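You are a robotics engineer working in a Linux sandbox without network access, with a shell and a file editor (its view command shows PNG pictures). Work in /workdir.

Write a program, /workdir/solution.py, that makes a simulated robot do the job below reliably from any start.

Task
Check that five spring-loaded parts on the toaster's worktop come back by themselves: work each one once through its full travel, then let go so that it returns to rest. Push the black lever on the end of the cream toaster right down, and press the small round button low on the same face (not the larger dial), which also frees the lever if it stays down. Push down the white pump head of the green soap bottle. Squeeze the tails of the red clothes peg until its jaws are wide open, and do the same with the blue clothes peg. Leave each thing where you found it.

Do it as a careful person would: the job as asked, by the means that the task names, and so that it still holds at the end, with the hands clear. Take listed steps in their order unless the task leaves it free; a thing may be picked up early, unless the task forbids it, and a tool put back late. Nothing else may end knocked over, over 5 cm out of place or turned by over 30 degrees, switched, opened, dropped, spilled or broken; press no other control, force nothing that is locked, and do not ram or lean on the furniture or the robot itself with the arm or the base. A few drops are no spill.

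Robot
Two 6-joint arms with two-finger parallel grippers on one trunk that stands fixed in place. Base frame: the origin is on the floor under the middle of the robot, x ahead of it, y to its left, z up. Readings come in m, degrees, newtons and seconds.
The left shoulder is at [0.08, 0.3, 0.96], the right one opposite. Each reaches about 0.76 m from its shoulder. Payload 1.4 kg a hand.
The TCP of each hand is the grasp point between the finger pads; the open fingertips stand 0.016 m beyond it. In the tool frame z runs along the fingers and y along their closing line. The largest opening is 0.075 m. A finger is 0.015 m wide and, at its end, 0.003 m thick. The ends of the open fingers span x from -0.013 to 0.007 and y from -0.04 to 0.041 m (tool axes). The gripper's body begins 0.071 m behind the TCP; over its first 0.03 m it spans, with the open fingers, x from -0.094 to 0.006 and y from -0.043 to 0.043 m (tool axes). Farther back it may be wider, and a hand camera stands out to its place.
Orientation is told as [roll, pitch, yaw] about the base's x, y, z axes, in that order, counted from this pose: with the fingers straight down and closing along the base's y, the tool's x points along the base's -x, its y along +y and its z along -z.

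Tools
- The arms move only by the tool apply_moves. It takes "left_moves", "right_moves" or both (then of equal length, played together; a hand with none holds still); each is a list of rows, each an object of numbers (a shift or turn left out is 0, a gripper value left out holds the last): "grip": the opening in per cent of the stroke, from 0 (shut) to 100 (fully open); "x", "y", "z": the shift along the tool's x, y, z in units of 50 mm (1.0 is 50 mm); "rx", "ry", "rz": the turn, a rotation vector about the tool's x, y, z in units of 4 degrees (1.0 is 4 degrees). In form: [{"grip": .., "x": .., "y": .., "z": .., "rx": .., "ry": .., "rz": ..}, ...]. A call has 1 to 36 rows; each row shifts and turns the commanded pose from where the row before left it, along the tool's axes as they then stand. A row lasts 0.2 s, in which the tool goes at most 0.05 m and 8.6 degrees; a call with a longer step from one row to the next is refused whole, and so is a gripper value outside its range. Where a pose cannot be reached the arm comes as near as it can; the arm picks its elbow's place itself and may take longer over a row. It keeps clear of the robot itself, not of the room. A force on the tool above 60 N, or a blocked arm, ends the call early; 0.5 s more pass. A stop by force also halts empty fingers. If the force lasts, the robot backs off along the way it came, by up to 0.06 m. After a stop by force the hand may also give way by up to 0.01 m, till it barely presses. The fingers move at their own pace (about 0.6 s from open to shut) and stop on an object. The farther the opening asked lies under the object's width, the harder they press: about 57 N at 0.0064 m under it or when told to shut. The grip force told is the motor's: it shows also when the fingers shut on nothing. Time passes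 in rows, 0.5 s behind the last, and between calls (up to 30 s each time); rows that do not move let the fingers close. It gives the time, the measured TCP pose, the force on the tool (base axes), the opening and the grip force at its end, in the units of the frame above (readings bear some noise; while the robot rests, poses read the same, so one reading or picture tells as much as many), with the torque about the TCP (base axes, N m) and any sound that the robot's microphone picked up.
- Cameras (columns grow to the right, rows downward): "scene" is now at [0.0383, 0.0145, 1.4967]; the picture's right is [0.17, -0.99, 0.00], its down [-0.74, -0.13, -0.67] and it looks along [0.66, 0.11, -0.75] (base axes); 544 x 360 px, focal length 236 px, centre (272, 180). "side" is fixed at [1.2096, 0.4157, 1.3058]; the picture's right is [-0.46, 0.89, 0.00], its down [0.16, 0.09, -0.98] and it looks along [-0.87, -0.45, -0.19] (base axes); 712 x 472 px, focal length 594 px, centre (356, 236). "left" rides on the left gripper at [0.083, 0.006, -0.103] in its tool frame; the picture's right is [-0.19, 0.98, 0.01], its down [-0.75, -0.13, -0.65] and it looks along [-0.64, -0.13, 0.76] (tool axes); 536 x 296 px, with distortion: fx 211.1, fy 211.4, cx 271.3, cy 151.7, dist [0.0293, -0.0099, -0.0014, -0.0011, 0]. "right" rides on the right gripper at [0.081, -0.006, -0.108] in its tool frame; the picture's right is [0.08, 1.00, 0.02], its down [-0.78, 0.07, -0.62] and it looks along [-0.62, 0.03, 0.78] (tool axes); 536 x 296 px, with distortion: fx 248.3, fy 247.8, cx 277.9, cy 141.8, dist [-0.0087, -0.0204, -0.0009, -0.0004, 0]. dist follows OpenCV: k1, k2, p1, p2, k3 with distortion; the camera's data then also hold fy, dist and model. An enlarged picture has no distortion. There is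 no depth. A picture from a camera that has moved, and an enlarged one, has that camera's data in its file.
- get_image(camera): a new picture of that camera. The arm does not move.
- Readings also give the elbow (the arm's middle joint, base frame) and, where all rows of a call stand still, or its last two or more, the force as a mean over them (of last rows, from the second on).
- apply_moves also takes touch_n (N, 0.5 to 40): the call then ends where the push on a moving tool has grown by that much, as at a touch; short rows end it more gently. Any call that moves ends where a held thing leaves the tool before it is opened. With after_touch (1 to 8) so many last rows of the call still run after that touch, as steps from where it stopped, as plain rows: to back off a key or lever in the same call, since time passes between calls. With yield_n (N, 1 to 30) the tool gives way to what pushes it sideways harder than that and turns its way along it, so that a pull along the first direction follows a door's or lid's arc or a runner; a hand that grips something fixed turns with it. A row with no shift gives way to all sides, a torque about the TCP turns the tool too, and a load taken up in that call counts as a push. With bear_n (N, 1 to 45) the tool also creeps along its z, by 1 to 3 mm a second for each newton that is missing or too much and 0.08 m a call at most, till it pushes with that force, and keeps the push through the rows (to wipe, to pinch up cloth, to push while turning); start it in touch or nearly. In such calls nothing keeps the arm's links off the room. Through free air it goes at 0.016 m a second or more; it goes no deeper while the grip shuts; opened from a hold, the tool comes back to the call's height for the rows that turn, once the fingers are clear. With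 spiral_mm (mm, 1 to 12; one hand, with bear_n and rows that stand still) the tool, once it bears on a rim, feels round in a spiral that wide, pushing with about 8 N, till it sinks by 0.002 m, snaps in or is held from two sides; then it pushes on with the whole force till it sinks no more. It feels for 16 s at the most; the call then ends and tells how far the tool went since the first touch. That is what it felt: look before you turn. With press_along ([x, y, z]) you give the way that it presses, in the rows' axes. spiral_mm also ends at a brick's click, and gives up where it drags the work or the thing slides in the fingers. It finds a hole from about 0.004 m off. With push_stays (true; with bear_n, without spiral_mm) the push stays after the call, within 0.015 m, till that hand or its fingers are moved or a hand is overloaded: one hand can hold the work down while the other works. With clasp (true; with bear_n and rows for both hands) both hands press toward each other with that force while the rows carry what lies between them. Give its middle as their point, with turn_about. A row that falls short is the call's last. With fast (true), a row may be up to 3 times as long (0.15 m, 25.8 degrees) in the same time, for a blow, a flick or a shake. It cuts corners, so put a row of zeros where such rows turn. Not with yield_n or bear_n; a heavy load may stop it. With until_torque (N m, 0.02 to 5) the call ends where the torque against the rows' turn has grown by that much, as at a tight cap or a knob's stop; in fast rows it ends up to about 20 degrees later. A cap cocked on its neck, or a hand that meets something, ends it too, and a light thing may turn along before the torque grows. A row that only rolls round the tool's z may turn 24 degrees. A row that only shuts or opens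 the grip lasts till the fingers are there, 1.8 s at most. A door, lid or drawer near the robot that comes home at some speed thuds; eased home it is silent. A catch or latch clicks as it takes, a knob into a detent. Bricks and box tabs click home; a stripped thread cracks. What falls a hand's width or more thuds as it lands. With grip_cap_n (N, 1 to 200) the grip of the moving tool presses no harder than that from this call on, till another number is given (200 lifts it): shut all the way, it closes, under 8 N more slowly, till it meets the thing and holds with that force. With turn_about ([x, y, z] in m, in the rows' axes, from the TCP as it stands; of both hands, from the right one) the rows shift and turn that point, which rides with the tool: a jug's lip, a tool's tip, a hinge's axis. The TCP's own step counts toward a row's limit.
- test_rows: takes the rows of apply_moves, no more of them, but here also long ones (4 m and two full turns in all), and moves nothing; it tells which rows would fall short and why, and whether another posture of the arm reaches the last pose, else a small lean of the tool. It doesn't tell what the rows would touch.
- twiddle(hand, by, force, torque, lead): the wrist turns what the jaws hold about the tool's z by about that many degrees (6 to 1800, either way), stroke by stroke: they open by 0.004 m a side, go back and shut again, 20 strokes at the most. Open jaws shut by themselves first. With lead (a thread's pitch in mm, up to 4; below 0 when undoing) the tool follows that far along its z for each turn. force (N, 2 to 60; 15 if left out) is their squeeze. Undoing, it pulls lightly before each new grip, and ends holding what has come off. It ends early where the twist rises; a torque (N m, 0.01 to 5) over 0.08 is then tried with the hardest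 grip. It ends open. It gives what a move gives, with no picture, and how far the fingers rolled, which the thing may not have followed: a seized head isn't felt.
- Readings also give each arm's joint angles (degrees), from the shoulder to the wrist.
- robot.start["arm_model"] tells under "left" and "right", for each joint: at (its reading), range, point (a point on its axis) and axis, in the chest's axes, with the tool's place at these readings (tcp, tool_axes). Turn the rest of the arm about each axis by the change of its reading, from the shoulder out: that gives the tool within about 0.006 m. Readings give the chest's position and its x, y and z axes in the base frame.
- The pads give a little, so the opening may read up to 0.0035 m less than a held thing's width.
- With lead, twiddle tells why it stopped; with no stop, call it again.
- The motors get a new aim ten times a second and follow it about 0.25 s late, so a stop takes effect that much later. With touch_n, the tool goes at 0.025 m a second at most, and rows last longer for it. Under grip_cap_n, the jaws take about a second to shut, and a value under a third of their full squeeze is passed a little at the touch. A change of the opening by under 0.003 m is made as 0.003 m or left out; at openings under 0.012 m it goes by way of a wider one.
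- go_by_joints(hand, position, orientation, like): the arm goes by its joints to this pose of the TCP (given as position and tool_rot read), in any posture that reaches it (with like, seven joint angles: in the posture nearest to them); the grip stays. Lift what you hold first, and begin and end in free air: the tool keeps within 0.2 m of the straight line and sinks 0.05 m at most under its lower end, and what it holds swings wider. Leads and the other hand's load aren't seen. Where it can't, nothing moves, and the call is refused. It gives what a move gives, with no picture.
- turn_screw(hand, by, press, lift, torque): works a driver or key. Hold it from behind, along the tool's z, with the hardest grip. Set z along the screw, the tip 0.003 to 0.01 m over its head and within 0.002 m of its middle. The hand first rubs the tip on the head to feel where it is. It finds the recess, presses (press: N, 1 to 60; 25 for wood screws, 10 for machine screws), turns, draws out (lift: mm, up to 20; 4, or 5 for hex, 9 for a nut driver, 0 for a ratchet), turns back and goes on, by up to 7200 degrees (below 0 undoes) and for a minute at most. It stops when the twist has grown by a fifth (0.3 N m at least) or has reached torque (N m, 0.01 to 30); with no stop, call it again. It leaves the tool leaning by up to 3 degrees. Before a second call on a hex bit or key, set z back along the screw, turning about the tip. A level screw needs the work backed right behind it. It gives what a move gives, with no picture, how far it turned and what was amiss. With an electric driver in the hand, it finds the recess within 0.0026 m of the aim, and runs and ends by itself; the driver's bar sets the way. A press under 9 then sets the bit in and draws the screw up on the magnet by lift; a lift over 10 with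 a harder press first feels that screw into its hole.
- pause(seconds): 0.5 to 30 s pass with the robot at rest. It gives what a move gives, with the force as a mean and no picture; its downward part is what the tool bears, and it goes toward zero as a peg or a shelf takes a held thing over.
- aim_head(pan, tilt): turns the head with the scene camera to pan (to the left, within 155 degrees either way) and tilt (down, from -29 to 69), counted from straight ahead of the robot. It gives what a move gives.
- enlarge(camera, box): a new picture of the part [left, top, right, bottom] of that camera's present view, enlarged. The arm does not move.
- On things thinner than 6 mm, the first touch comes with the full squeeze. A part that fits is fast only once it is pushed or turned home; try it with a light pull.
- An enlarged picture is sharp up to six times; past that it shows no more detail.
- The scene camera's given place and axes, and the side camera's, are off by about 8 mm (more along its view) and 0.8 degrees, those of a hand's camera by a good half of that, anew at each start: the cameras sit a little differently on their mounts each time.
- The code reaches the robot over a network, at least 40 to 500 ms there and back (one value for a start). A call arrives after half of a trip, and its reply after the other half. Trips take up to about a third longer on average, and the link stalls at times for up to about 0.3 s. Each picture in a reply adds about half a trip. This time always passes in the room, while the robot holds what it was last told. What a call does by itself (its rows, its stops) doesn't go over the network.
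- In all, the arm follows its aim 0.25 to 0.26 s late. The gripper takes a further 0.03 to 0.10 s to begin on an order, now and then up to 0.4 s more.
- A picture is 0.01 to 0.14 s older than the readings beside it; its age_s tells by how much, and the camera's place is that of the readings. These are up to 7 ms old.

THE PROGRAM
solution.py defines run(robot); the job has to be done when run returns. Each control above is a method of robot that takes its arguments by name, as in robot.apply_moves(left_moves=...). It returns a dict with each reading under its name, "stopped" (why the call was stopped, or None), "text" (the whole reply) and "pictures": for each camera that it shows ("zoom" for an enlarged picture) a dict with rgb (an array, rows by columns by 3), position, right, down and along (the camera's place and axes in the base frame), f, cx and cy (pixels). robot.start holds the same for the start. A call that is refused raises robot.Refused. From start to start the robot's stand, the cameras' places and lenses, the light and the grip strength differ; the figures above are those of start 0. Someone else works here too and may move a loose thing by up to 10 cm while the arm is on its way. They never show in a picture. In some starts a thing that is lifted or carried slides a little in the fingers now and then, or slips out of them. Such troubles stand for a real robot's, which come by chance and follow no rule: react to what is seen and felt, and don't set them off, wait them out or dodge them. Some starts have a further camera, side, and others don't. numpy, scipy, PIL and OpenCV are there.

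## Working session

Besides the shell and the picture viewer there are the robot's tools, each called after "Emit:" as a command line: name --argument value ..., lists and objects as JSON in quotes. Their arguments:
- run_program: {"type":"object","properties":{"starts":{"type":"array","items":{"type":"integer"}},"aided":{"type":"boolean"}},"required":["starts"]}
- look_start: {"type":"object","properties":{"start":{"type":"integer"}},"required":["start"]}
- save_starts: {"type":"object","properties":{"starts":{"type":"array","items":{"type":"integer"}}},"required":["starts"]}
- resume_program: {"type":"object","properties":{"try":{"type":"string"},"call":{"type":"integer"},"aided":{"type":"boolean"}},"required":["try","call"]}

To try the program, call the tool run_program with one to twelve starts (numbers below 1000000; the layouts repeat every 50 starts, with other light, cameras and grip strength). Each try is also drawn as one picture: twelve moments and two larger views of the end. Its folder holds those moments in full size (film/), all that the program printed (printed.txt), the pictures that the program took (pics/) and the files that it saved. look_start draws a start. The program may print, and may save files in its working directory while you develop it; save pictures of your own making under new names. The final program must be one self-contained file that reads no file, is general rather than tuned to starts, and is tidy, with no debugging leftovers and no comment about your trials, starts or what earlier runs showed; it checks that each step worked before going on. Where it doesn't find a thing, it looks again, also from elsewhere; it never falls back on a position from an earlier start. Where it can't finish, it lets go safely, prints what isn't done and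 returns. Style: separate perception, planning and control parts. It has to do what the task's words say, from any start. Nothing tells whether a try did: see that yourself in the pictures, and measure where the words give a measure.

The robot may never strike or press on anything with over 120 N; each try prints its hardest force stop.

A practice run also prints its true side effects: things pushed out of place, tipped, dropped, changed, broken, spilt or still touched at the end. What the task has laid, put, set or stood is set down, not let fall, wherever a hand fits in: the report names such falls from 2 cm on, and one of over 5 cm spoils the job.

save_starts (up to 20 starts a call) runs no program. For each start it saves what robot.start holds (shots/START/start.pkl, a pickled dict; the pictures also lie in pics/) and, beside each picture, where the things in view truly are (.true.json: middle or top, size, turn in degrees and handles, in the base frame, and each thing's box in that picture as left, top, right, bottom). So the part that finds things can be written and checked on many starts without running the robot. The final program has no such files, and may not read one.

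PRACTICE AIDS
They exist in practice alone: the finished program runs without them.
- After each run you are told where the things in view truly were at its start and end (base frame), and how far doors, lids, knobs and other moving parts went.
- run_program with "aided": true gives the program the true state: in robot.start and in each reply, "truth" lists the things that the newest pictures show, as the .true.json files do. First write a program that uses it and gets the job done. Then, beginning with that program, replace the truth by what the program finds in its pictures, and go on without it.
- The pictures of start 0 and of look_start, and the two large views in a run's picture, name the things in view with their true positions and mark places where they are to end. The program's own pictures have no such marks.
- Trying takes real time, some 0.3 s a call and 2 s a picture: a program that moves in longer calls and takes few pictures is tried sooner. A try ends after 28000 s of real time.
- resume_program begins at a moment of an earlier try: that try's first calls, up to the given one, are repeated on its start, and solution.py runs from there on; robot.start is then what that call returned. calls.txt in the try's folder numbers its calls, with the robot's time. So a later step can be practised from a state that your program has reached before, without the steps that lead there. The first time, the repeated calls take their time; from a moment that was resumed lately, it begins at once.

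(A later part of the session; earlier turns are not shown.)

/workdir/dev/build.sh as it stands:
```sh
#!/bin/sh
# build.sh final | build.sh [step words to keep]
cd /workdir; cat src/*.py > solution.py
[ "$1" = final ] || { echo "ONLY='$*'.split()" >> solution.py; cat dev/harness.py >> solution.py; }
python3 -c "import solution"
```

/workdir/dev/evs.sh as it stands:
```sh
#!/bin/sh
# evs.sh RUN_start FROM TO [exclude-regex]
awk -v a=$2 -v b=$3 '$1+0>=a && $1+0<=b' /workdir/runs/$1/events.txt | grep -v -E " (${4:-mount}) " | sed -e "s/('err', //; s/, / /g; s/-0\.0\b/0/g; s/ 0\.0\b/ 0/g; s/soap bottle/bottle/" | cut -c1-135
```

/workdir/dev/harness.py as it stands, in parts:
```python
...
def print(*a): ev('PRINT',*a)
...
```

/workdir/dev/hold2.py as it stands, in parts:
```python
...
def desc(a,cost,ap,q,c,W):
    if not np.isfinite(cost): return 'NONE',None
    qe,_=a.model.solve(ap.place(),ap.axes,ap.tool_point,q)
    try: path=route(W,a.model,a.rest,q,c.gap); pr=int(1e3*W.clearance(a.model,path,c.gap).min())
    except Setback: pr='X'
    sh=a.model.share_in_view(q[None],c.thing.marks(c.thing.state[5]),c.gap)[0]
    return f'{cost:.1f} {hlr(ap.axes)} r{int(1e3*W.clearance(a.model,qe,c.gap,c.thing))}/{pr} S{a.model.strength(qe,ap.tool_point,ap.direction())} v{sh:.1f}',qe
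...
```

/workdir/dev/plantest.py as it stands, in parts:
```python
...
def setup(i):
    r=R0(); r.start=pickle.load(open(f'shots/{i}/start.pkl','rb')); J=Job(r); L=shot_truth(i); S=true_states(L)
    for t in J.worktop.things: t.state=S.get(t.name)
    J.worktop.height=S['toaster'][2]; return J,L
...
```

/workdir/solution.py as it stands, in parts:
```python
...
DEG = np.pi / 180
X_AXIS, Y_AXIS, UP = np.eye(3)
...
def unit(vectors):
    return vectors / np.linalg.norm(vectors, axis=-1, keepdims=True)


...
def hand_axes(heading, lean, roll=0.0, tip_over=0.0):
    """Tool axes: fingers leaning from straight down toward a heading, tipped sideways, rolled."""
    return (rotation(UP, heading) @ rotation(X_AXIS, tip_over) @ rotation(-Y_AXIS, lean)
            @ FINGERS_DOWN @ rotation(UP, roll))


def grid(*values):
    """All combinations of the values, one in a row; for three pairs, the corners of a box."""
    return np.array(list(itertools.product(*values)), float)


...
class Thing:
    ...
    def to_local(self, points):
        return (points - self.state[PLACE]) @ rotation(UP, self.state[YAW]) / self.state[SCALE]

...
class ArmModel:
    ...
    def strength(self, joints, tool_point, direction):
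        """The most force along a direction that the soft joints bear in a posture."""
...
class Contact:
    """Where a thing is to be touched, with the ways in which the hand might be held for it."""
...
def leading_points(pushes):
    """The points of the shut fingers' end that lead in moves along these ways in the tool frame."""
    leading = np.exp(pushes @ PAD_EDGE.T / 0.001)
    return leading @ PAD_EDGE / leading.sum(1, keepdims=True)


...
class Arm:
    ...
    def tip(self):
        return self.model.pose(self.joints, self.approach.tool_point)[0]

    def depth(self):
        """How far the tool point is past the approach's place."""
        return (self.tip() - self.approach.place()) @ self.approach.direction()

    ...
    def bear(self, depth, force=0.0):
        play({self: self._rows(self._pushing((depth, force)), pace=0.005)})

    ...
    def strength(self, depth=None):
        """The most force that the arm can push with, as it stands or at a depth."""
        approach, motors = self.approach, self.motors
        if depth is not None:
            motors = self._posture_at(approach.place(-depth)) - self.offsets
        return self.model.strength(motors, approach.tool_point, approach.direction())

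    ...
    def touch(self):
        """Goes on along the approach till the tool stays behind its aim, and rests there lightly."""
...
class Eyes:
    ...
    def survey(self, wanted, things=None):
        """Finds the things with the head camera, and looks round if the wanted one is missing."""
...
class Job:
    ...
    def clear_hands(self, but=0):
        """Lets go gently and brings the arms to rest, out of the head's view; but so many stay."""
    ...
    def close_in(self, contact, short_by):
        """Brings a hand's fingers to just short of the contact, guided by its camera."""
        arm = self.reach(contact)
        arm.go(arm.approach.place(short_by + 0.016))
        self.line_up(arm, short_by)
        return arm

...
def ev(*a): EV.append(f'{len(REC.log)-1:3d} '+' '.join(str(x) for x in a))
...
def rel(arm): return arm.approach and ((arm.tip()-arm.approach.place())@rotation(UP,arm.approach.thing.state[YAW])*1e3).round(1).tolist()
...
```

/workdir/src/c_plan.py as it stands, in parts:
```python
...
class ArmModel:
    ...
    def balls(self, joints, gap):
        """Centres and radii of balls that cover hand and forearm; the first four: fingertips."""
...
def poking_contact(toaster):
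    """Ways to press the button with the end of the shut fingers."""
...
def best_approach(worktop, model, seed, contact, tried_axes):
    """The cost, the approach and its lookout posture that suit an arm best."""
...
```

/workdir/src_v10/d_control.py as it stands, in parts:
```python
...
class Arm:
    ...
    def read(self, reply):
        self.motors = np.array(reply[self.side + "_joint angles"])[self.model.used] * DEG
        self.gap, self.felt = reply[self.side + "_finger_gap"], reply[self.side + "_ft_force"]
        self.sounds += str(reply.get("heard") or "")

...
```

```bash
cd /workdir && sh dev/evs.sh 067_start34 13 60 "mount|head"; echo; sh dev/evs.sh 067_start3 13 60 "mount|head"
```

```text
 15 plan toaster 1.0 [-32 74 -90] tipover -74 askew -16
 15 plan toaster 0.4 [0 54 -90] tipover -54 askew -26
 16 grip right 0 40.6 rel None [0 0 0 0 0] None
 18 look toaster [0.9] [3.8 -8.0 0.8 1.1 0 0]) off [0.2 0.3 0.2 0.5 3.5 -2.7] rel [-0.5 0.1 67.2] trav 0
 19 go right miss [-0.1 -0.2 -4.1] rel [0.0 -0.2 19.9]
 20 look toaster [0.7] [2.2 -8.9 0.7 0.9 0 0]) off [0.3 0.4 0.3 0.6 2.7 -3.2] rel [-1.3 4.1 17.8] trav 0
 21 go right miss [-0.5 0.2 -2.8] rel [-0.5 -0.2 5.2]
 22 look toaster [0.7] [1.6 -8.0 0.3 0.7 0 0]) off [0.3 0.4 0.2 0.6 2.4 -3.3] rel [0.2 0 6.2] trav 0
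 23 bear 0 rel [-0.3 0.6 2.5] F [5.1 1.7 2.8] [0 0 0 0 0] [0 0 0 0]
 24 bear 0 rel [0.4 1.5 1.7] F [5.0 2.1 3.6] [0 0 0 0 0] [0 0 0 0]
 25 bear 0 rel [1.6 1.3 1.4] F [3.6 1.7 4.7] [0 0 0 0 0] [0 0 0 0]
 26 bear 2.5 rel [-1.8 0.4 0.3] F [-4.6 -2.5 -0.9] [0 0 0 0 0] [0 0 0 0]
 28 bear 22.0 rel [-2.2 -1.1 -11.5] F [0.1 -0.1 20.2] [0 0 0 0 0] [0 0 0 0]
 28 plan toaster 8.1 [-30 70 -75] tipover -65 askew -22
 29 grip left 0 45.5 rel None [0 0 0 0 0] None
 31 look toaster [0.99] [-7.5 2.0 0.5 0.5 0 0]) off [-0.1 0.7 0.3 2.3 0.9 -0.6] rel [-63.3 -24.6 20.1] trav 0
 32 go left miss [0.0 0.1 2.1] rel [-22.0 0 2.1]
 33 look toaster [1.0] [-7.9 2.6 -0.2 0.6 0 0]) off [-0.1 0.7 0.3 2.4 0.7 -0.7] rel [-21.3 -1.1 3.5] trav 0
 34 go left miss [-0.3 -0.5 1.8] rel [-5.9 -0.6 1.8]
 35 look toaster [1.0] [-9.0 0.9 -0.2 0.7 0 0]) off [-0.2 0.7 0.3 2.4 0.8 -0.7] rel [-6.4 2.7 1.2] trav 0
 36 go left miss [-0.6 0.7 -1.3] rel [-7.0 1.0 -0.9]
 37 look toaster [1.0] [-9.1 0.8 -0.1 0.7 0 0]) off [-0.2 0.7 0.3 2.4 0.8 -0.7] rel [-6.9 1.2 -0.6] trav 0
 38 bear 0 rel [-0.8 0.9 -3.1] F [-4.7 4.4 1.0] [0 0 0 0 0] [0 0 0 0]
 39 bear 2.0 rel [-0.1 1.4 -0.3] F [-3.0 3.1 -0.3] [0 0 0 0 0] [0 0 0 0]
 40 bear 4.0 rel [-0.1 1.4 -1.4] F [-5.3 4.9 0.8] [0 0 0 0 0] [0 0 0 0]
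 41 bear 6.0 rel [0.3 1.4 0.5] F [-6.5 5.9 -0.4] [0 0.0001 0 0 0] [0 0 0 0]
 42 bear 8.0 rel [0.7 1.4 0.3] F [-10.4 10.0 0.8] [0 0.0003 0 0 0] [0 0 0 0]
 43 bear 10.0 rel [1.1 1.8 1.1] F [-12.0 10.2 -0.3] [0 0.0006 0 0 0] [0 0 0 0]
 44 bear 12.0 rel [2.1 0.8 2.0] F [-13.8 12.0 0.7] [0 0.0005 0 0 0] [1 -1 0 0]
 45 bear 14.0 rel [11.6 0.8 21.0] F [-8.6 7.6 0] [0 0 0 0 0] [5 -2 0 -1]
 45 DID press_button [-2.2 -1.1 -11.5]
 46 bear stroke left 0 rel [-11.0 0.2 -10.3] F [4.9 -3.7 -1.1] [0 0 0 0 0] [5 -2 0 -1]
 47 go left miss [-1.1 0.1 -3.9] rel [-22.9 -0.4 -14.2]
 51 bear stroke right 0 rel [-0.1 -3.2 12.9] F [-1.9 -1.4 -1.6] [0 0 0 0 0] [5 -2 0 -1]
 52 go right miss [-1.1 -0.6 1.8] rel [-0.5 -4.4 23.8]
 58 rest toaster True [0.98 0.6]
 58 PRINT All five parts came back.
 58 END t 89.5 cpu 10 moved [('toas' 5 -1) ('soap' 0 0) ('red ' 0 0) ('blue' 0 0)]

 15 plan toaster 2.1 [-32 74 -90] tipover -74 askew -15
 15 plan toaster 0.4 [-8 50 -90] tipover -50 askew -29
 16 grip right 0 45.8 rel None [0 0 0 0 0] None
 18 look toaster [0.83] [5.8 -3.3 -1.4 0.3 0 0]) off [0.2 0.3 0.3 -1.0 1.5 -0.3] rel [-3.7 -0.5 64.0] trav 0
 19 go right miss [0.9 -0.5 -2.0] rel [1.0 0.3 22.0]
 21 look toaster [0.65] [5.1 -2.9 -1.1 0 0 0]) off [0.2 0.4 0.3 -1.0 0.9 -0.7] rel [0.5 2.4 20.5] trav 0
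 21 look toaster [0.59] [5.1 -2.9 -1.1 0 0 0]) off [0.2 0.4 0.3 -1.0 0.9 -0.7] rel [0.5 2.4 20.5] trav 0
 22 go right miss [0.2 0.3 -0.6] rel [-0.1 0.4 7.4]
 24 look toaster [0.64] [4.6 -2.7 -1.1 0.1 0 0]) off [0.2 0.4 0.3 -1.0 1.0 -0.7] rel [0.7 0.2 7.4] trav 0
 24 look toaster [0.59] [4.6 -2.7 -1.1 0.1 0 0]) off [0.2 0.4 0.3 -1.0 1.0 -0.7] rel [0.7 0.2 7.4] trav 0
 25 bear 0 rel [0.4 0.1 2.1] F [4.5 2.1 3.0] [0 0 0 0 0] [0 0 0 0]
 26 bear 0 rel [-0.2 1.0 1.1] F [4.7 2.2 4.2] [0 0 0 0 0] [0 0 0 0]
 27 bear 0 rel [1.2 1.7 1.1] F [4.8 1.9 4.5] [0 0 0 0 0] [0 0 0 0]
 28 bear 2.5 rel [-0.1 0.2 0] F [-4.8 -3.3 -0.5] [0 0 0 0 0] [0 0 0 0]
 30 bear 25.0 rel [-2.1 0.3 -14.5] F [3.5 0.8 21.3] [0 0 0 0 0] [0 0 0 0]
 30 plan toaster 8.8 [-30 70 -75] tipover -65 askew -23
 31 grip left 0 45.8 rel None [0 0 0 0 0] None
 33 look toaster [1.0] [11.3 -5.3 -3.1 0 0 0]) off [0.3 0 0.3 -3.2 -0.6 0.2] rel [-68.6 -50.0 25.4] trav 0
 34 go left miss [-0.2 -0.2 1.9] rel [-22.0 -0.3 1.9]
 35 look toaster [0.99] [11.6 -3.9 -1.5 -0.2 0 0]) off [0.3 0.2 0.3 -3.7 -0.1 0.1] rel [-20.5 -0.3 0.8] trav 0
 36 go left miss [-1.3 -1.0 1.4] rel [-6.1 -1.7 1.4]
 37 look toaster [0.99] [11.3 -4.5 -0.9 -0.2 0 0]) off [0.3 0.2 0.3 -4.0 0.1 0] rel [-6.1 0.4 0.9] trav 0
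 38 bear 0 rel [-0.5 0 -1.8] F [-5.8 4.5 1.1] [0 0 0 0 0] [0 0 0 0]
 39 bear 2.0 rel [-0.1 0.1 -0.4] F [-4.4 3.5 0.1] [0 0 0 0 0] [0 0 0 0]
 40 bear 4.0 rel [0.3 0.5 0.5] F [-2.3 3.3 1.8] [0 0 0 0 0] [0 0 0 0]
 41 bear 6.0 rel [0.8 -0.1 -2.9] F [-8.1 7.3 0.3] [0 0 0 0 0] [0 0 0 0]
 42 bear 8.0 rel [1.1 0 -0.9] F [-8.5 9.8 -0.1] [0 0.0003 0 0 0] [0 0 0 0]
 43 bear 10.0 rel [1.8 0.5 0] F [-9.1 10.1 0.7] [0 0.0007 0 0 0] [0 0 0 0]
 44 bear 12.0 rel [11.2 -1.2 21.0] F [-6.5 7.1 0.3] [0 0 0 0 0] [2 -3 0 0]
 44 DID press_button [-2.1 0.3 -14.5]
 45 bear stroke left 0 rel [11.3 -1.8 21.0] F [-6.2 8.5 0.6] [0 0 0 0 0] [2 -3 0 0]
 45 PRINT after the toaster button: a move ended early: out of reach
 46 go left miss [1.4 -11.4 9.7] rel [-12.4 -8.0 30.6]
 46 PRINT after the toaster button: the left arm is held back
 47 go left miss [-2.4 0.3 3.4] rel [-23.7 -9.6 34.1]
 51 bear stroke right 0 rel [1.0 -3.6 15.1] F [-1.6 -1.5 -1.1] [0 0 0 0 0] [2 -3 0 0]
 52 go right miss [-0.6 -0.7 0.2] rel [1.2 -4.5 22.2]
 58 rest toaster True [0.97 0.59]
 58 PRINT All five parts came back.
 58 END t 95.3 cpu 10 moved [('toas' 3 0) ('soap' 0 0) ('red ' 0 0) ('blue' 0 0)]
```

View /workdir/runs/067_start34/film.png

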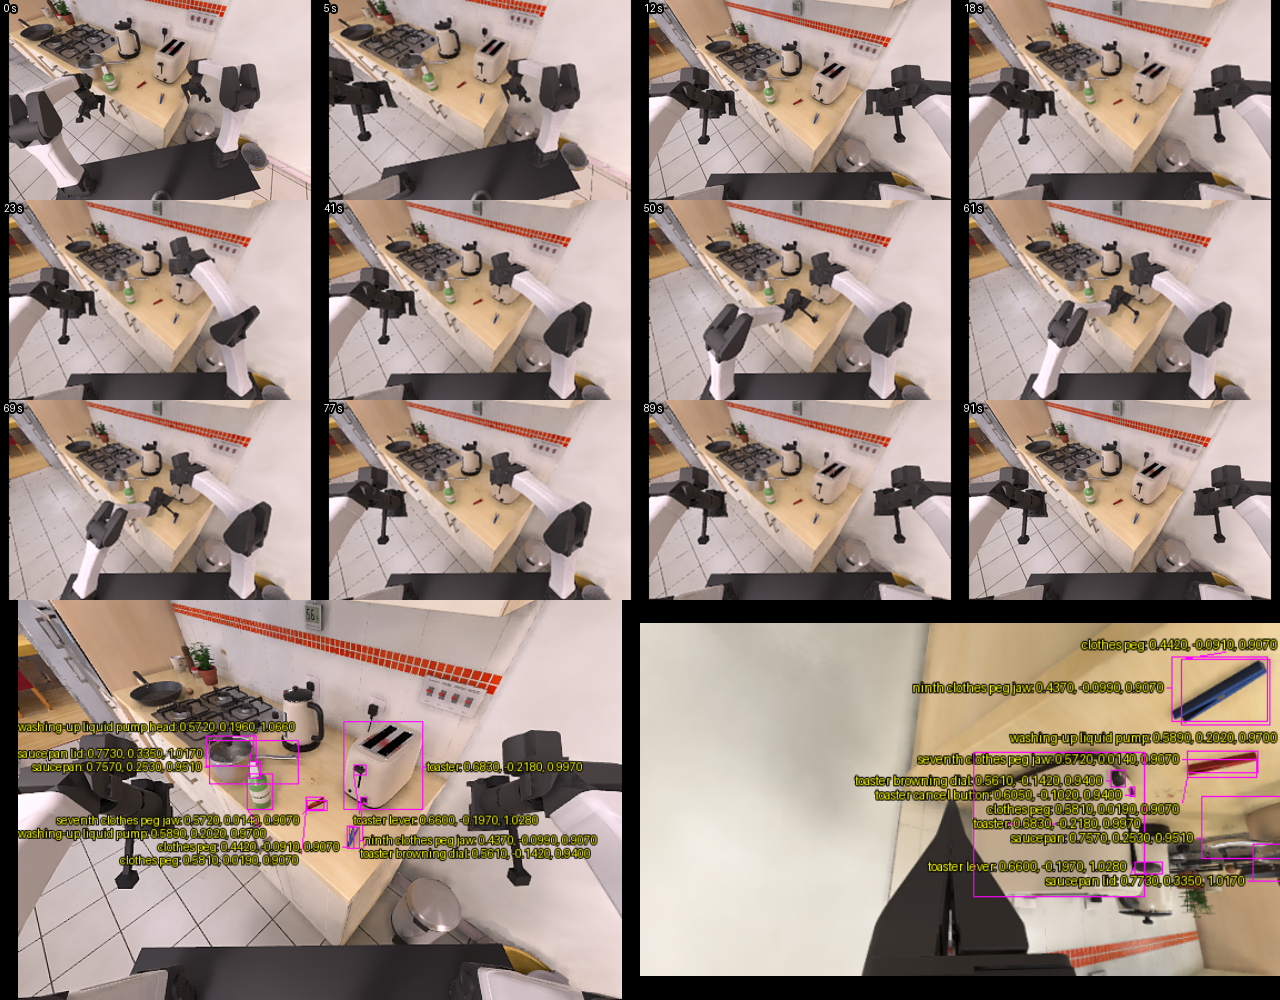

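```bash
cd /workdir
cat > dev/x7.py <<'E'

def _sc(toaster, rolls):
    heading, lean, roll = grid(range(-32, 33, 8), range(42, 79, 4), rolls).T * DEG
    axes = hand_axes(heading, lean, roll)
    return Contact(toaster, toaster.BODY_TOP, -UP, 0.0, 0.0, axes, leading_points(-UP @ axes), np.zeros(len(axes)))
def _press(self, toaster):
    self.arms = self.arms[1:]
    for rolls in ([0], [-90]):
        c = _sc(toaster, rolls)
        holder = self.close_in(c, 0.008)
        holder.touch()
        holder.bear(holder.depth(), 16)
        c.spot = holder.approach.thing.to_local(holder.tip())
        for pull in range(0, 17, 2):
            c.direction = unit(np.array([-pull, 0, -16.0]))
            ev('pull', pull, 'strength', holder.strength())
            holder.bear(0, np.hypot(pull, 16))
            if np.linalg.norm(rel(holder)) > 14: break
        c.direction = -UP
        c.spot = holder.approach.thing.to_local(holder.tip()) + 0.01 * UP
        self.clear_hands()
        self.eyes.survey(toaster, [toaster])
Job.press_button = _press
E
sh dev/build.sh button && cat dev/x7.py >> solution.py
```

```text
(no output)
```

Emit:
run_program --starts '[34]' --aided true

```text
start 34: the program ran to its end; ended at 103 s after 67 calls; force stops 0; side effects: none; picture: runs/068_start34/film.png
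truly, at the start (base frame, m): toaster lever middle [0.658, -0.193, 1.028], slid to -0.0 (shut 0.0, open 0.076); toaster cancel button middle [0.601, -0.099, 0.94], slid to -0.0 (shut 0.0, open 0.002); washing-up liquid pump head middle [0.572, 0.196, 1.066], slid to -0.0 (shut 0.0, open 0.016); seventh clothes peg jaw middle [0.572, 0.014, 0.907], turned to -0.0 degrees (shut 0.0, open 16.0); ninth clothes peg jaw middle [0.437, -0.099, 0.907], turned to -0.0 degrees (shut 0.0, open 16.0); clothes peg middle [0.442, -0.091, 0.907], turned 67.0 degrees; washing-up liquid pump middle [0.589, 0.202, 0.97], turned -71.0 degrees; toaster browning dial middle [0.557, -0.14, 0.94], turned to 100.0 degrees (shut 0.0, open 250.0); toaster middle [0.68, -0.214, 0.997], turned -133.0 degrees; clothes peg middle [0.581, 0.019, 0.907], turned 34.0 degrees; saucepan middle [0.757, 0.253, 0.951], turned -100.0 degrees; saucepan lid middle [0.773, 0.335, 1.017], turned -100.0 degrees
truly, at the end (base frame, m): toaster lever middle [0.659, -0.192, 1.028], slid to -0.0 (shut 0.0, open 0.076); toaster cancel button middle [0.603, -0.098, 0.94], slid to -0.0 (shut 0.0, open 0.002); washing-up liquid pump head middle [0.572, 0.196, 1.066], slid to -0.0 (shut 0.0, open 0.016); seventh clothes peg jaw middle [0.572, 0.014, 0.907], turned to -0.0 degrees (shut 0.0, open 16.0); ninth clothes peg jaw middle [0.437, -0.099, 0.907], turned to -0.0 degrees (shut 0.0, open 16.0); washing-up liquid pump middle [0.589, 0.202, 0.97], turned -71.0 degrees; clothes peg middle [0.442, -0.091, 0.907], turned 67.0 degrees; toaster browning dial middle [0.559, -0.139, 0.94], turned to 100.0 degrees (shut 0.0, open 250.0); toaster middle [0.681, -0.214, 0.997], turned -134.0 degrees; hood isolator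 switch middle [0.715, -0.438, 1.198], turned to 0.0 degrees (shut 0.0, open 50.0); fridge isolator switch middle [0.742, -0.409, 1.198], turned to 0.0 degrees (shut 0.0, open 50.0); clothes peg middle [0.581, 0.019, 0.907], turned 34.0 degrees; saucepan lid middle [0.773, 0.335, 1.017], turned -100.0 degrees; saucepan middle [0.757, 0.253, 0.951], turned -100.0 degrees; oven isolator switch middle [0.769, -0.38, 1.198], turned to 0.0 degrees (shut 0.0, open 50.0)
truly, parts that move: toaster lever slides from 0 (shut) to 76 (open) mm: -0 at the start, -0 to -0 on the way, -0 at the end; toaster cancel button slides from 0 (shut) to 2 (open) mm: -0 at the start, -0 to -0 on the way, -0 at the end; washing-up liquid pump head slides from 0 (shut) to 16 (open) mm: -0 at the start, -0 to -0 on the way, -0 at the end; seventh clothes peg jaw turns from 0 (shut) to 16 (open) degrees: -0 at the start, -0 to -0 on the way, -0 at the end; ninth clothes peg jaw turns from 0 (shut) to 16 (open) degrees: -0 at the start, -0 to -0 on the way, -0 at the end; toaster browning dial turns from 0 (shut) to 250 (open) degrees: 100 at the start, 100 to 100 on the way, 100 at the end; hood isolator switch turns from 0 (shut) to 50 (open) degrees: 0 at the start, 0 to 0 on the way, 0 at the end; fridge isolator switch turns from 0 (shut) to 50 (open) degrees: 0 at the start, 0 to 0 on the way, 0 at the end
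```

```bash
cd /workdir && sh dev/evs.sh $(ls runs | tail -1) 13 100 "mount|head|go"
```

```text
 15 plan toaster 6.4 [24 62 0] tipover 0 askew -66
 16 grip right 0 40.6 rel None [0 0 0 0 0] None
 18 look toaster [1.0] [-2.4 -6.5 -2.6 0.7 0 0]) off [0.2 0.3 0.2 1.5 1.9 -3.2] rel [-17.7 -52.3 40.0] trav 0
 20 look toaster [0.9] [-2.3 -8.0 -2.5 0.8 0 0]) off [0.2 0.3 0.2 1.5 2.1 -3.5] rel [-2.1 1.9 23.2] trav 0
 22 look toaster [0.94] [-2.1 -7.0 -2.5 0.4 0 0]) off [0.3 0.4 0.2 1.8 1.1 -3.7] rel [-2.9 0.7 1.4] trav 0
 24 look toaster [0.93] [-2.2 -5.1 -2.6 0.2 0 0]) off [0.2 0.3 0.2 1.8 0.9 -3.7] rel [0 -1.0 3.0] trav 0
 25 bear 0 rel [0.1 0.4 -0.4] F [5.2 0.5 3.2] [0 0 0 0 0] [0 0 0 0]
 26 bear 0 rel [2.5 2.3 -0.9] F [4.3 0.5 2.1] [0 0 0 0 0] [0 0 0 0]
 27 bear 0 rel [1.6 2.2 -0.4] F [3.6 1.1 2.7] [0 0 0 0 0] [0 0 0 0]
 28 bear 2.5 rel [0.3 -0.3 -2.7] F [-4.6 -1.4 0] [0 0 0 0 0] [0 0 0 0]
 29 bear 16.0 rel [-0.5 -2.5 -9.7] F [-1.3 -1.1 12.7] [0 0 0 0 0] [0 0 0 0]
 29 pull 0 strength 20
 30 bear 16.0 rel [0.1 -2.1 -0.2] F [0.8 0.3 15.6] [0 0 0 0 0] [0 0 0 0]
 30 pull 2 strength 19
 31 bear 16.1 rel [-7.5 4.4 -0.9] F [-0.7 -0.1 15.7] [0 0 0 0 0] [0 0 0 0]
 31 pull 4 strength 19
 32 bear 16.5 rel [-59.0 -43.2 -100.1] F [-4.2 1.0 4.7] [0 0 0 0 0] [3 2 0 -1]
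 33 bear stroke right 0 rel [-0.8 -1.1 1.6] F [0.3 0.4 -2.2] [0 0 0 0 0] [3 2 0 -1]
 39 plan toaster 0.4 [0 54 -90] tipover -54 askew -25
 40 grip right 0 40.0 rel None [0 0 0 0 0] None
 42 look toaster [1.0] [0.5 -1.8 -0.5 0.8 0 0]) off [0.2 0.2 0.1 0.8 1.2 -3.4] rel [-18.0 -16.2 74.4] trav 0
 44 look toaster [0.82] [0.9 -5.9 0 1.2 0 0]) off [0.3 0.3 0.2 0.7 1.8 -3.5] rel [-3.3 3.6 20.4] trav 0
 46 look toaster [0.7] [0.5 -7.0 0.4 1.2 0 0]) off [0.3 0.4 0.2 0.7 1.8 -3.4] rel [0 1.9 3.1] trav 0
 47 bear 0 rel [-0.9 1.7 1.2] F [4.8 3.2 3.4] [0 0 0 0 0] [3 2 0 -1]
 48 bear 0 rel [-0.4 2.2 1.3] F [4.4 2.6 3.3] [0 0 0 0 0] [3 2 0 -1]
 49 bear 2.5 rel [-1.9 0.6 -0.8] F [-3.3 -0.9 1.7] [0 0 0 0 0] [3 2 0 -1]
 50 bear 16.0 rel [-2.7 0.6 -6.9] F [0.1 0.8 14.9] [0 0 0 0 0] [3 2 0 -1]
 50 pull 0 strength 22
 51 bear 16.0 rel [-1.8 0.7 -0.6] F [1.5 1.0 16.0] [0 0 0 0 0] [3 2 0 -1]
 51 pull 2 strength 21
 52 bear 16.1 rel [-3.5 1.8 -1.4] F [-1.2 -2.7 14.9] [0 0 0 0 0] [3 2 0 -1]
 52 pull 4 strength 21
 53 bear 16.5 rel [-4.5 1.8 -1.4] F [4.6 -1.2 16.0] [0 0 0 0 0] [3 2 0 -1]
 53 pull 6 strength 21
 54 bear 17.1 rel [-4.6 2.4 -0.3] F [0.7 -4.1 13.1] [0 0 0 0 0] [3 2 0 -1]
 54 pull 8 strength 21
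 55 bear 17.9 rel [-6.0 3.0 -1.3] F [1.2 -5.9 15.2] [0 0 0 0 0] [3 2 0 -1]
 55 pull 10 strength 22
 56 bear 18.9 rel [-12.2 3.2 -2.8] F [4.9 -3.9 17.2] [0 0 0 0 0] [3 2 0 -1]
 56 pull 12 strength 22
 57 bear 20.0 rel [-16.8 5.7 -1.4] F [-0.4 -8.5 15.1] [0 0 0 0 0] [3 2 0 -1]
 58 bear stroke right 0 rel [0.6 -1.4 8.2] F [-3.9 -3.5 -3.8] [0 0 0 0 0] [3 2 0 -1]
 67 rest toaster True [0.98 0.6]
 67 PRINT All five parts came back.
 67 END t 99.9 cpu 12 moved [('toas' 3 -1) ('soap' 0 0) ('red ' 0 0) ('blue' 0 0)]
```

```bash
cd /workdir
cat > dev/hold3.py <<'E'
exec(open('/workdir/dev/hold2.py').read().split("for i in map")[0])
def steadying(toaster,x):
    heading, lean, roll = grid(range(-100, 101, 4), range(54, 79, 4), (-90,90)).T * DEG
    axes = hand_axes(heading, lean, roll)
    return Contact(toaster, np.array([x,0,0.19]), -UP, 0.001, 0.0, axes, leading_points(-UP@axes), 0*lean)
for i in map(int,sys.argv[1:]):
    J,L=setup(i); W=J.worktop; T=W.toaster; l,r=J.arms
    c1,c2=steadying(T,0.035),poking_contact(T)
    d1,qe=desc(r,*best_approach(W,r.model,r.rest,c1,[]),c1,W)
    W.busy_arm=r.model.balls(qe,0)
    d2,_=desc(l,*best_approach(W,l.model,l.rest,c2,[]),c2,W)
    print(i,'Rhold',d1,'Lpoke',d2,flush=True)
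E
(OMP_NUM_THREADS=1 python3 dev/hold3.py $(seq 0 2 18) 3 > tmp/h1.txt &  OMP_NUM_THREADS=1 python3 dev/hold3.py $(seq 20 2 36) 29 > tmp/h2.txt; wait); cat tmp/h1.txt tmp/h2.txt | tr -s ' '
```

```text
0 Rhold 19.3 [-32 78 -90] r15/54 S27 v0.8 Lpoke 12.5 [-40 70 -90] r19/51 S48 v0.7
2 Rhold 11.9 [-36 62 -90] r21/58 S34 v1.0 Lpoke 7.5 [-30 70 -75] r22/48 S48 v0.9
4 Rhold 11.3 [-36 66 -90] r20/54 S35 v1.0 Lpoke 8.6 [-10 70 -75] r25/42 S42 v0.8
6 Rhold 14.6 [-36 70 -90] r18/54 S31 v1.0 Lpoke 8.7 [-40 70 -90] r26/53 S48 v1.0
8 Rhold 16.5 [-40 78 -90] r16/54 S30 v0.8 Lpoke 13.7 [-40 75 -90] r18/38 S48 v0.7
10 Rhold 16.2 [-24 78 -90] r16/60 S30 v1.0 Lpoke 10.1 [-30 75 -75] r17/33 S48 v0.9
12 Rhold 16.4 [-28 78 -90] r16/55 S30 v0.9 Lpoke 10.5 [-40 75 -75] r19/39 S48 v0.9
14 Rhold 17.4 [-32 78 -90] r16/56 S29 v0.8 Lpoke 13.6 [-10 75 -90] r16/29 S48 v0.9
16 Rhold 15.6 [-36 70 -90] r18/55 S30 v1.0 Lpoke 11.5 [-20 75 -75] r21/38 S48 v0.9
18 Rhold 14.8 [-36 78 -90] r15/53 S32 v1.0 Lpoke 9.3 [-50 75 -75] r20/51 S48 v0.8
3 Rhold 11.2 [-40 66 -90] r20/55 S35 v1.0 Lpoke 9.0 [-20 75 -75] r21/47 S48 v1.0
20 Rhold 10.3 [-44 62 -90] r21/66 S36 v1.0 Lpoke 9.6 [-20 70 -75] r30/45 S45 v1.0
22 Rhold 14.4 [-28 62 -90] r20/61 S31 v1.0 Lpoke 7.5 [-20 70 -75] r26/44 S46 v1.0
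24 Rhold 14.4 [-40 66 -90] r20/55 S31 v1.0 Lpoke 13.5 [-20 70 -75] r20/42 S48 v0.9
26 Rhold 16.9 [-24 78 -90] r15/55 S29 v1.0 Lpoke 7.9 [-40 70 -75] r17/51 S48 v0.9
28 Rhold 15.4 [-36 78 -90] r17/55 S31 v1.0 Lpoke 12.1 [-50 70 -90] r25/45 S48 v1.0
30 Rhold 15.5 [-28 78 -90] r16/55 S31 v1.0 Lpoke 12.9 [ 0 75 -90] r18/26 S48 v0.7
32 Rhold 13.6 [-36 66 -90] r20/55 S32 v1.0 Lpoke 9.8 [-20 75 -75] r21/39 S48 v1.0
34 Rhold 15.1 [-36 74 -90] r18/59 S31 v1.0 Lpoke 10.1 [-10 75 -75] r21/31 S48 v0.9
36 Rhold 15.7 [-32 74 -90] r17/55 S30 v1.0 Lpoke 10.0 [-40 70 -90] r25/36 S48 v1.0
29 Rhold 15.1 [-32 78 -90] r16/55 S32 v0.9 Lpoke 12.8 [ 0 75 -75] r19/25 S43 v0.7
```

```bash
cd /workdir && grep -E " bear |HEARD|PRINT" runs/044_start3/events.txt | sed -e "s/, / /g; s/-0\.0\b/0/g; s/ 0\.0\b/ 0/g" | cut -c1-110 | head -44; echo; grep -E " bear |HEARD|PRINT" runs/045_start3/events.txt | sed -e "s/, / /g; s/-0\.0\b/0/g; s/ 0\.0\b/ 0/g" | cut -c1-110 | tail -9;  grep -E " bear |HEARD|PRINT|DID" runs/035_start3/events.txt | sed -e "s/, / /g; s/-0\.0\b/0/g; s/ 0\.0\b/ 0/g" | cut -c1-110 | grep -B9 "DID press_button" | tail -10
```

```text
 23 bear 0 rel [-1.7 0.8 -0.5] F [-1.8 0.7 -0.2] [0 0 0 0 0] [0 0 0 0]
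 24 bear 1.5 rel [-1.1 -1.0 -1.7] F [-3.4 0.3 -1.3] [0 0 0 0 0] [0 0 0 0]
 25 bear 3.0 rel [0 0.1 -0.1] F [-3.4 2.5 0.1] [0 0 0 0 0] [0 0 0 0]
 26 bear 4.5 rel [-0.2 -0.1 -0.6] F [-5.7 1.2 0.2] [0 0 0 0 0] [0 0 0 0]
 27 bear 6.0 rel [0.7 -0.7 -0.6] F [-5.1 3.5 -0.5] [0 0 0 0 0] [0 0 0 0]
 28 bear 7.5 rel [0.8 -0.7 -0.5] F [-6.2 4.7 0] [0 0 0 0 0] [0 0 0 0]
 29 bear 9.0 rel [1.6 -0.5 -0.9] F [-7.3 6.4 -0.8] [0 0.0003 0 0 0] [0 0 0 0]
 30 bear 10.5 rel [2.4 -0.9 -0.9] F [-11.2 5.6 0.2] [0 0.0005 0 0 0] [0 0 0 0]
 31 bear 12.0 rel [3.1 -1.2 -1.4] F [-9.2 8.2 1.0] [0 0.0007 0 0 0] [0 0 0 0]
 32 HEARD/STOP click None
 32 bear 13.5 rel [3.4 -1.7 -2.6] F [-13.3 4.6 2.2] [0 0.0008 0 0 0] [0 0 0 0]
 33 bear 15.0 rel [4.1 -1.8 -2.8] F [-8.5 11.8 2.7] [0 0.001 0 0 0] [0 0 0 0]
 34 bear 16.5 rel [4.6 -2.6 -4.8] F [-12.2 9.9 2.7] [0 0.0011 0 0 0] [0 0 0 0]
 36 bear 18.0 rel [36.9 -31.9 -17.0] F [-1.6 5.7 -0.2] [0.0 0 0 0 0] [25 -27 0 -1]
 38 PRINT toaster button: the fingers slipped off the button
 39 bear stroke right 0 rel [-7.1 2.4 -0.9] F [-1.2 -1.3 0] [0 0 0 0 0] [32 -29 0 -2]
 56 bear 0 rel [-0.3 -0.4 -1.4] F [-5.3 -3.1 0.2] [0 0 0 0 0] [33 -29 0 -2]
 57 bear 1.5 rel [0.5 0.3 0.3] F [-2.5 0.8 0.1] [0 0 0 0 0] [33 -29 0 -2]
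 58 bear 3.0 rel [0.6 0.6 -0.2] F [1.4 4.4 1.1] [0 0 0 0 0] [33 -29 0 -2]
 59 bear 4.5 rel [1.6 -1.2 0.3] F [-5.4 0.5 0.2] [0 0 0 0 0] [33 -29 0 -2]
 60 bear 6.0 rel [7.1 -1.9 1.3] F [-1.3 5.2 0.4] [0 0 0 0 0] [36 -34 0 -2]
 60 PRINT toaster button: the button did not click
 61 bear stroke right 0 rel [-7.8 0.1 -1.6] F [4.1 1.6 -0.1] [0 0 0 0 0] [36 -34 0 -2]
 78 bear 0 rel [-0.8 1.5 0.5] F [-5.0 -2.1 1.7] [0 0 0 0 0] [36 -34 0 -2]
 79 bear 1.5 rel [0.4 -1.7 -1.4] F [-1.1 1.5 -0.3] [0 0 0 0 0] [36 -34 0 -2]
 80 bear 3.0 rel [1.2 0.4 1.1] F [-2.2 4.2 -1.0] [0 0 0 0 0] [36 -34 0 -2]
 81 bear 4.5 rel [1.0 0.9 0.7] F [-1.3 4.7 0.5] [0 0 0 0 0] [36 -34 0 -2]
 82 bear 6.0 rel [5.6 -3.5 -0.6] F [-4.3 3.7 -0.4] [0 0 0 0 0] [40 -36 0 -3]
 82 PRINT toaster button: the button did not click
 83 bear stroke right 0 rel [-7.5 0 -0.5] F [3.7 0.5 -0.5] [0 0 0 0 0] [40 -36 0 -3]
100 bear 0 rel [-0.6 2.6 0.8] F [0.6 1.0 0.8] [0 0 0 0 0] [40 -36 0 -3]
101 bear 1.5 rel [-0.5 -0.6 -1.3] F [-1.6 0 0.5] [0 0 0 0 0] [40 -36 0 -3]
102 bear 3.0 rel [0.7 0.1 2.3] F [0.3 4.7 0.2] [0 0 0 0 0] [40 -36 0 -3]
103 bear 4.5 rel [1.3 3.7 3.8] F [-1.0 5.5 1.3] [0 0 0 0 0] [40 -36 0 -3]
105 bear 6.0 rel [3.9 -3.4 -1.8] F [-5.4 3.5 -1.5] [0 0 0 0 0] [42 -39 0 -3]
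105 PRINT toaster button: the button did not click
106 bear stroke right 0 rel [-8.8 2.3 -0.9] F [1.7 0.5 -0.2] [0 0 0 0 0] [42 -39 0 -3]
110 PRINT Not done: toaster button

 30 bear 10.5 rel [2.8 -1.7 -0.4] F [-8.4 8.6 -0.3] [0 0.0005 0 0 0] [0 0 0 0]
 31 bear 12.0 rel [3.7 -2.1 -1.1] F [-9.4 9.2 0.5] [0 0.0007 0 0 0] [0 0 0 0]
 32 HEARD/STOP click None
 32 bear 13.5 rel [4.6 -2.1 -0.6] F [-8.8 10.1 0.3] [0 0.0009 0 0 0] [0 0 0 0]
 33 bear 15.0 rel [5.6 -2.1 0] F [-8.5 12.4 -0.3] [0 0.0009 0 0 0] [1 0 0 0]
 35 bear 16.5 rel [9.2 -1.7 0.5] F [-10.9 12.6 0] [0 0.0012 0 0 0] [2 -2 0 0]
 36 bear 18.0 rel [54.5 -29.0 13.7] F [-3.7 2.8 0.5] [0 0 0 0 0] [33 -35 0 -2]
 38 bear stroke right 0 rel [-8.8 2.6 -2.4] F [4.0 2.0 -0.8] [0 0 0 0 0] [40 -42 0 -2]
 45 PRINT All five parts came back.
128 HEARD/STOP click None
128 bear 12.0 rel [6.1 -1.0 0.3] F [-14.7 7.3 1.0] [0 0.0009 0 0 0] [33 -54 0 1]
129 bear 13.5 rel [7.2 -1.0 0.5] F [-12.6 11.3 1.0] [0 0.0011 0 0 0] [33 -54 0 1]
130 bear 15.0 rel [8.5 -1.1 1.2] F [-15.2 10.8 0.9] [0 0.0013 0 0 0] [33 -54 0 1]
131 bear 16.5 rel [9.9 -1.2 1.5] F [-12.9 12.2 0.8] [0 0.0014 0 0 0] [34 -54 0 1]
132 bear 18.0 rel [10.7 -1.2 0.3] F [-15.3 12.7 0.6] [0 0.0017 0 0 0] [36 -52 0 0]
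133 bear 19.5 rel [11.6 -1.6 0.3] F [-16.2 15.0 0] [0 0.0018 0 0 0] [36 -52 0 0]
134 bear 21.0 rel [11.7 -1.3 1.1] F [-18.2 15.3 1.1] [0 0.002 0 0 0] [36 -52 0 0]
135 bear 22.5 rel [13.2 -1.2 1.2] F [-18.0 16.3 -0.1] [0 0.002 0 0 0] [37 -53 0 0]
135 DID press_button toaster None [('r' 22.5 0 [13.2 -1.2 1.2])] [0 0.002 0 0 0]
```

```bash
cd /workdir && for r in 045_start12 045_start18 045_start19 035_start12 044_start12 035_start3 042_start3 042_start12; do echo "== $r"; python3 - $r <<'E'
import re,sys,ast
out=[];on=False
for l in open(f'runs/{sys.argv[1]}/events.txt'):
    m=re.match(r'\s*(\d+) bear ([\d.]+) rel (\[.*?\]) F (\[.*?\]) (\[.*?\]) (\[.*?\])',l)
    if m:
        F=ast.literal_eval(m[4]); rel=ast.literal_eval(m[3]); f=float(m[2])
        if abs(F[2])<4.5 and f%1.5==0 and f>=4.5 and (rel[0]>0):
            mv=ast.literal_eval(m[6]); b=ast.literal_eval(m[5])[1]
            if f==4.5: out.append('\n')
            out.append(f'{f:g}:{1e3*(b or 0):.1f}/{(mv[0]**2+mv[1]**2)**.5:.0f}')
print(' '.join(out)[1:])
E
done
```

```text
== 045_start12
 4.5:0.0/0 6:0.3/0 7.5:0.9/0 9:0.9/0 10.5:1.3/0 12:1.7/0 13.5:2.0/0 15:2.0/3 16.5:2.0/6 18:2.0/13
== 045_start18
 4.5:2.0/0 6:2.0/0 7.5:2.0/0 9:2.0/0 10.5:2.0/0 12:2.0/0 13.5:2.0/0 15:2.0/0 16.5:2.0/3 18:0.0/26
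== 045_start19
 4.5:2.0/0 6:2.0/0 7.5:2.0/0 9:2.0/0 10.5:2.0/0 12:2.0/0 13.5:2.0/0 15:2.0/0 16.5:2.0/3 18:0.0/45
== 035_start12
 4.5:0.1/0 6:0.4/0 7.5:0.7/0 9:1.0/0 10.5:1.4/0 12:1.8/0 13.5:2.0/0 15:2.0/4 16.5:2.0/5 18:2.0/13
== 044_start12
 4.5:0.0/0 6:0.2/0 7.5:0.6/0 9:0.9/0 10.5:1.2/0 12:1.6/0 13.5:1.8/0 15:2.0/0 16.5:2.0/0 18:0.0/4 
 4.5:0.0/5 6:0.3/5 7.5:0.7/5 9:0.9/5 10.5:1.1/5 12:0.0/5 
 4.5:0.0/5 6:0.3/5 7.5:0.6/5 9:0.9/5 10.5:1.3/5 12:1.6/5 13.5:1.9/5
== 035_start3
 4.5:0.0/0 6:0.0/0 7.5:0.2/0 9:0.4/0 10.5:0.5/0 12:0.7/0 13.5:0.9/0 15:1.0/1 16.5:1.0/5 18:0.0/69 
 4.5:0.0/62 6:0.0/62 7.5:0.1/62 9:0.2/62 10.5:0.7/63 
 4.5:0.0/62 6:0.0/62 7.5:0.1/62 9:0.3/62 10.5:0.5/62 12:0.9/63 13.5:1.1/63 15:1.3/63 16.5:1.4/64 18:1.7/63 19.5:1.8/63 21:2.0/63 22.5:2.0/65
== 042_start3
 4.5:0.0/0 6:0.0/0 
 4.5:0.0/0 6:0.0/0 7.5:0.0/0 9:0.2/0 10.5:0.3/0 12:0.6/0 13.5:0.8/0 15:1.0/0 16.5:1.2/0 18:1.4/0 
 4.5:0.0/0 6:0.0/1 
 4.5:0.0/1 6:0.0/4
== 042_start12
 4.5:0.0/0 
 4.5:0.0/0 6:0.0/0 
 4.5:0.0/0 6:0.3/0 7.5:0.6/0 
 4.5:0.0/0 6:0.1/0
```

```bash
cd /workdir && cat > dev/x7.py <<'E'

def _press(self, toaster):
    for spot, most in (([0.0, 0.03, 0.065], 15), (toaster.BUTTON_FACE, 13.5)):
        c = poking_contact(toaster); c.spot = np.array(spot)
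        self.tried_axes = []
        arm = self.close_in(c, 0.006)
        arm.bear(0.001)
        while arm.force < most and arm.depth() < 0.008:
            arm.bear(arm.depth() + 0.001, arm.force + 1.5)
        self.clear_hands()
        self.eyes.survey(toaster, [toaster])
Job.press_button = _press
E
sh dev/build.sh button && cat dev/x7.py >> solution.py
```

```text
(no output)
```

Emit:
run_program --starts '[34,12]' --aided true

```text
start 34: the program ran to its end; ended at 85 s after 58 calls; force stops 0; side effects: none; picture: runs/069_start34/film.png
truly, at the start (base frame, m): toaster lever middle [0.658, -0.193, 1.028], slid to -0.0 (shut 0.0, open 0.076); toaster cancel button middle [0.601, -0.099, 0.94], slid to -0.0 (shut 0.0, open 0.002); washing-up liquid pump head middle [0.572, 0.196, 1.066], slid to -0.0 (shut 0.0, open 0.016); seventh clothes peg jaw middle [0.572, 0.014, 0.907], turned to -0.0 degrees (shut 0.0, open 16.0); ninth clothes peg jaw middle [0.437, -0.099, 0.907], turned to -0.0 degrees (shut 0.0, open 16.0); clothes peg middle [0.442, -0.091, 0.907], turned 67.0 degrees; washing-up liquid pump middle [0.589, 0.202, 0.97], turned -71.0 degrees; toaster browning dial middle [0.557, -0.14, 0.94], turned to 100.0 degrees (shut 0.0, open 250.0); toaster middle [0.68, -0.214, 0.997], turned -133.0 degrees; clothes peg middle [0.581, 0.019, 0.907], turned 34.0 degrees; saucepan middle [0.757, 0.253, 0.951], turned -100.0 degrees; saucepan lid middle [0.773, 0.335, 1.017], turned -100.0 degrees
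truly, at the end (base frame, m): toaster lever middle [0.671, -0.204, 1.028], slid to -0.0 (shut 0.0, open 0.076); toaster cancel button middle [0.618, -0.108, 0.94], slid to -0.0 (shut 0.0, open 0.002); washing-up liquid pump head middle [0.572, 0.196, 1.066], slid to -0.0 (shut 0.0, open 0.016); seventh clothes peg jaw middle [0.572, 0.014, 0.907], turned to -0.0 degrees (shut 0.0, open 16.0); ninth clothes peg jaw middle [0.437, -0.099, 0.907], turned to -0.0 degrees (shut 0.0, open 16.0); washing-up liquid pump middle [0.589, 0.202, 0.97], turned -71.0 degrees; clothes peg middle [0.442, -0.091, 0.907], turned 67.0 degrees; toaster browning dial middle [0.573, -0.148, 0.94], turned to 100.0 degrees (shut 0.0, open 250.0); toaster middle [0.693, -0.226, 0.997], turned -135.0 degrees; hood isolator switch middle [0.715, -0.438, 1.198], turned to 0.0 degrees (shut 0.0, open 50.0); fridge isolator switch middle [0.742, -0.409, 1.198], turned to 0.0 degrees (shut 0.0, open 50.0); clothes peg middle [0.581, 0.019, 0.907], turned 34.0 degrees; saucepan lid middle [0.773, 0.335, 1.017], turned -100.0 degrees; oven isolator switch middle [0.769, -0.38, 1.198], turned to 0.0 degrees (shut 0.0, open 50.0); saucepan middle [0.757, 0.253, 0.951], turned -100.0 degrees
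truly, parts that move: toaster lever slides from 0 (shut) to 76 (open) mm: -0 at the start, -0 to -0 on the way, -0 at the end; toaster cancel button slides from 0 (shut) to 2 (open) mm: -0 at the start, -0 to -0 on the way, -0 at the end; washing-up liquid pump head slides from 0 (shut) to 16 (open) mm: -0 at the start, -0 to -0 on the way, -0 at the end; seventh clothes peg jaw turns from 0 (shut) to 16 (open) degrees: -0 at the start, -0 to -0 on the way, -0 at the end; ninth clothes peg jaw turns from 0 (shut) to 16 (open) degrees: -0 at the start, -0 to -0 on the way, -0 at the end; toaster browning dial turns from 0 (shut) to 250 (open) degrees: 100 at the start, 100 to 100 on the way, 100 at the end; hood isolator switch turns from 0 (shut) to 50 (open) degrees: 0 at the start, 0 to 0 on the way, 0 at the end; fridge isolator switch turns from 0 (shut) to 50 (open) degrees: 0 at the start, 0 to 0 on the way, 0 at the end

start 12: the program ran to its end; ended at 113 s after 73 calls; force stops 0; side effects: none; picture: runs/069_start12/film.png
truly, at the start (base frame, m): toaster lever middle [0.658, -0.139, 1.045], slid to -0.0 (shut 0.0, open 0.076); washing-up liquid pump head middle [0.578, 0.164, 1.083], slid to -0.0 (shut 0.0, open 0.016); seventh clothes peg jaw middle [0.476, 0.11, 0.924], turned to -0.0 degrees (shut 0.0, open 16.0); ninth clothes peg jaw middle [0.426, -0.059, 0.924], turned to -0.0 degrees (shut 0.0, open 16.0); clothes peg middle [0.484, 0.112, 0.924], turned 18.0 degrees; washing-up liquid pump middle [0.592, 0.174, 0.986], turned -55.0 degrees; clothes peg middle [0.424, -0.051, 0.924], turned 106.0 degrees; toaster browning dial middle [0.556, -0.09, 0.957], turned to 100.0 degrees (shut 0.0, open 250.0); toaster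 middle [0.682, -0.16, 1.014], turned -131.0 degrees; saucepan middle [0.756, 0.319, 0.968], turned -106.0 degrees; saucepan lid middle [0.779, 0.399, 1.034], turned -106.0 degrees; baking cupboard right door middle [0.411, 0.106, 0.518], turned to 0.0 degrees (shut 0.0, open 100.0)
truly, at the end (base frame, m): toaster lever middle [0.658, -0.139, 1.045], slid to -0.0 (shut 0.0, open 0.076); toaster cancel button middle [0.599, -0.047, 0.957], slid to -0.0 (shut 0.0, open 0.002); washing-up liquid pump head middle [0.578, 0.164, 1.083], slid to -0.0 (shut 0.0, open 0.016); seventh clothes peg jaw middle [0.476, 0.11, 0.924], turned to -0.0 degrees (shut 0.0, open 16.0); ninth clothes peg jaw middle [0.426, -0.059, 0.924], turned to -0.0 degrees (shut 0.0, open 16.0); clothes peg middle [0.484, 0.112, 0.924], turned 18.0 degrees; washing-up liquid pump middle [0.592, 0.174, 0.986], turned -55.0 degrees; clothes peg middle [0.424, -0.051, 0.924], turned 106.0 degrees; toaster browning dial middle [0.556, -0.09, 0.957], turned to 100.0 degrees (shut 0.0, open 250.0); toaster middle [0.682, -0.16, 1.014], turned -131.0 degrees; saucepan lid middle [0.779, 0.399, 1.034], turned -106.0 degrees; saucepan middle [0.756, 0.319, 0.968], turned -106.0 degrees
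truly, parts that move: toaster lever slides from 0 (shut) to 76 (open) mm: -0 at the start, -0 to -0 on the way, -0 at the end; washing-up liquid pump head slides from 0 (shut) to 16 (open) mm: -0 at the start, -0 to -0 on the way, -0 at the end; seventh clothes peg jaw turns from 0 (shut) to 16 (open) degrees: -0 at the start, -0 to -0 on the way, -0 at the end; ninth clothes peg jaw turns from 0 (shut) to 16 (open) degrees: -0 at the start, -0 to -0 on the way, -0 at the end; toaster browning dial turns from 0 (shut) to 250 (open) degrees: 100 at the start, 100 to 100 on the way, 100 at the end; baking cupboard right door turns from 0 (shut) to 100 (open) degrees: 0 at the start, 0 to 0 on the way, 0 at the end; fridge isolator switch turns from 0 (shut) to 50 (open) degrees: 0 at the start, 0 to 0 on the way, 0 at the end; toaster cancel button slides from 0 (shut) to 2 (open) mm: -0 at the start, -0 to 2 on the way, -0 at the end
```

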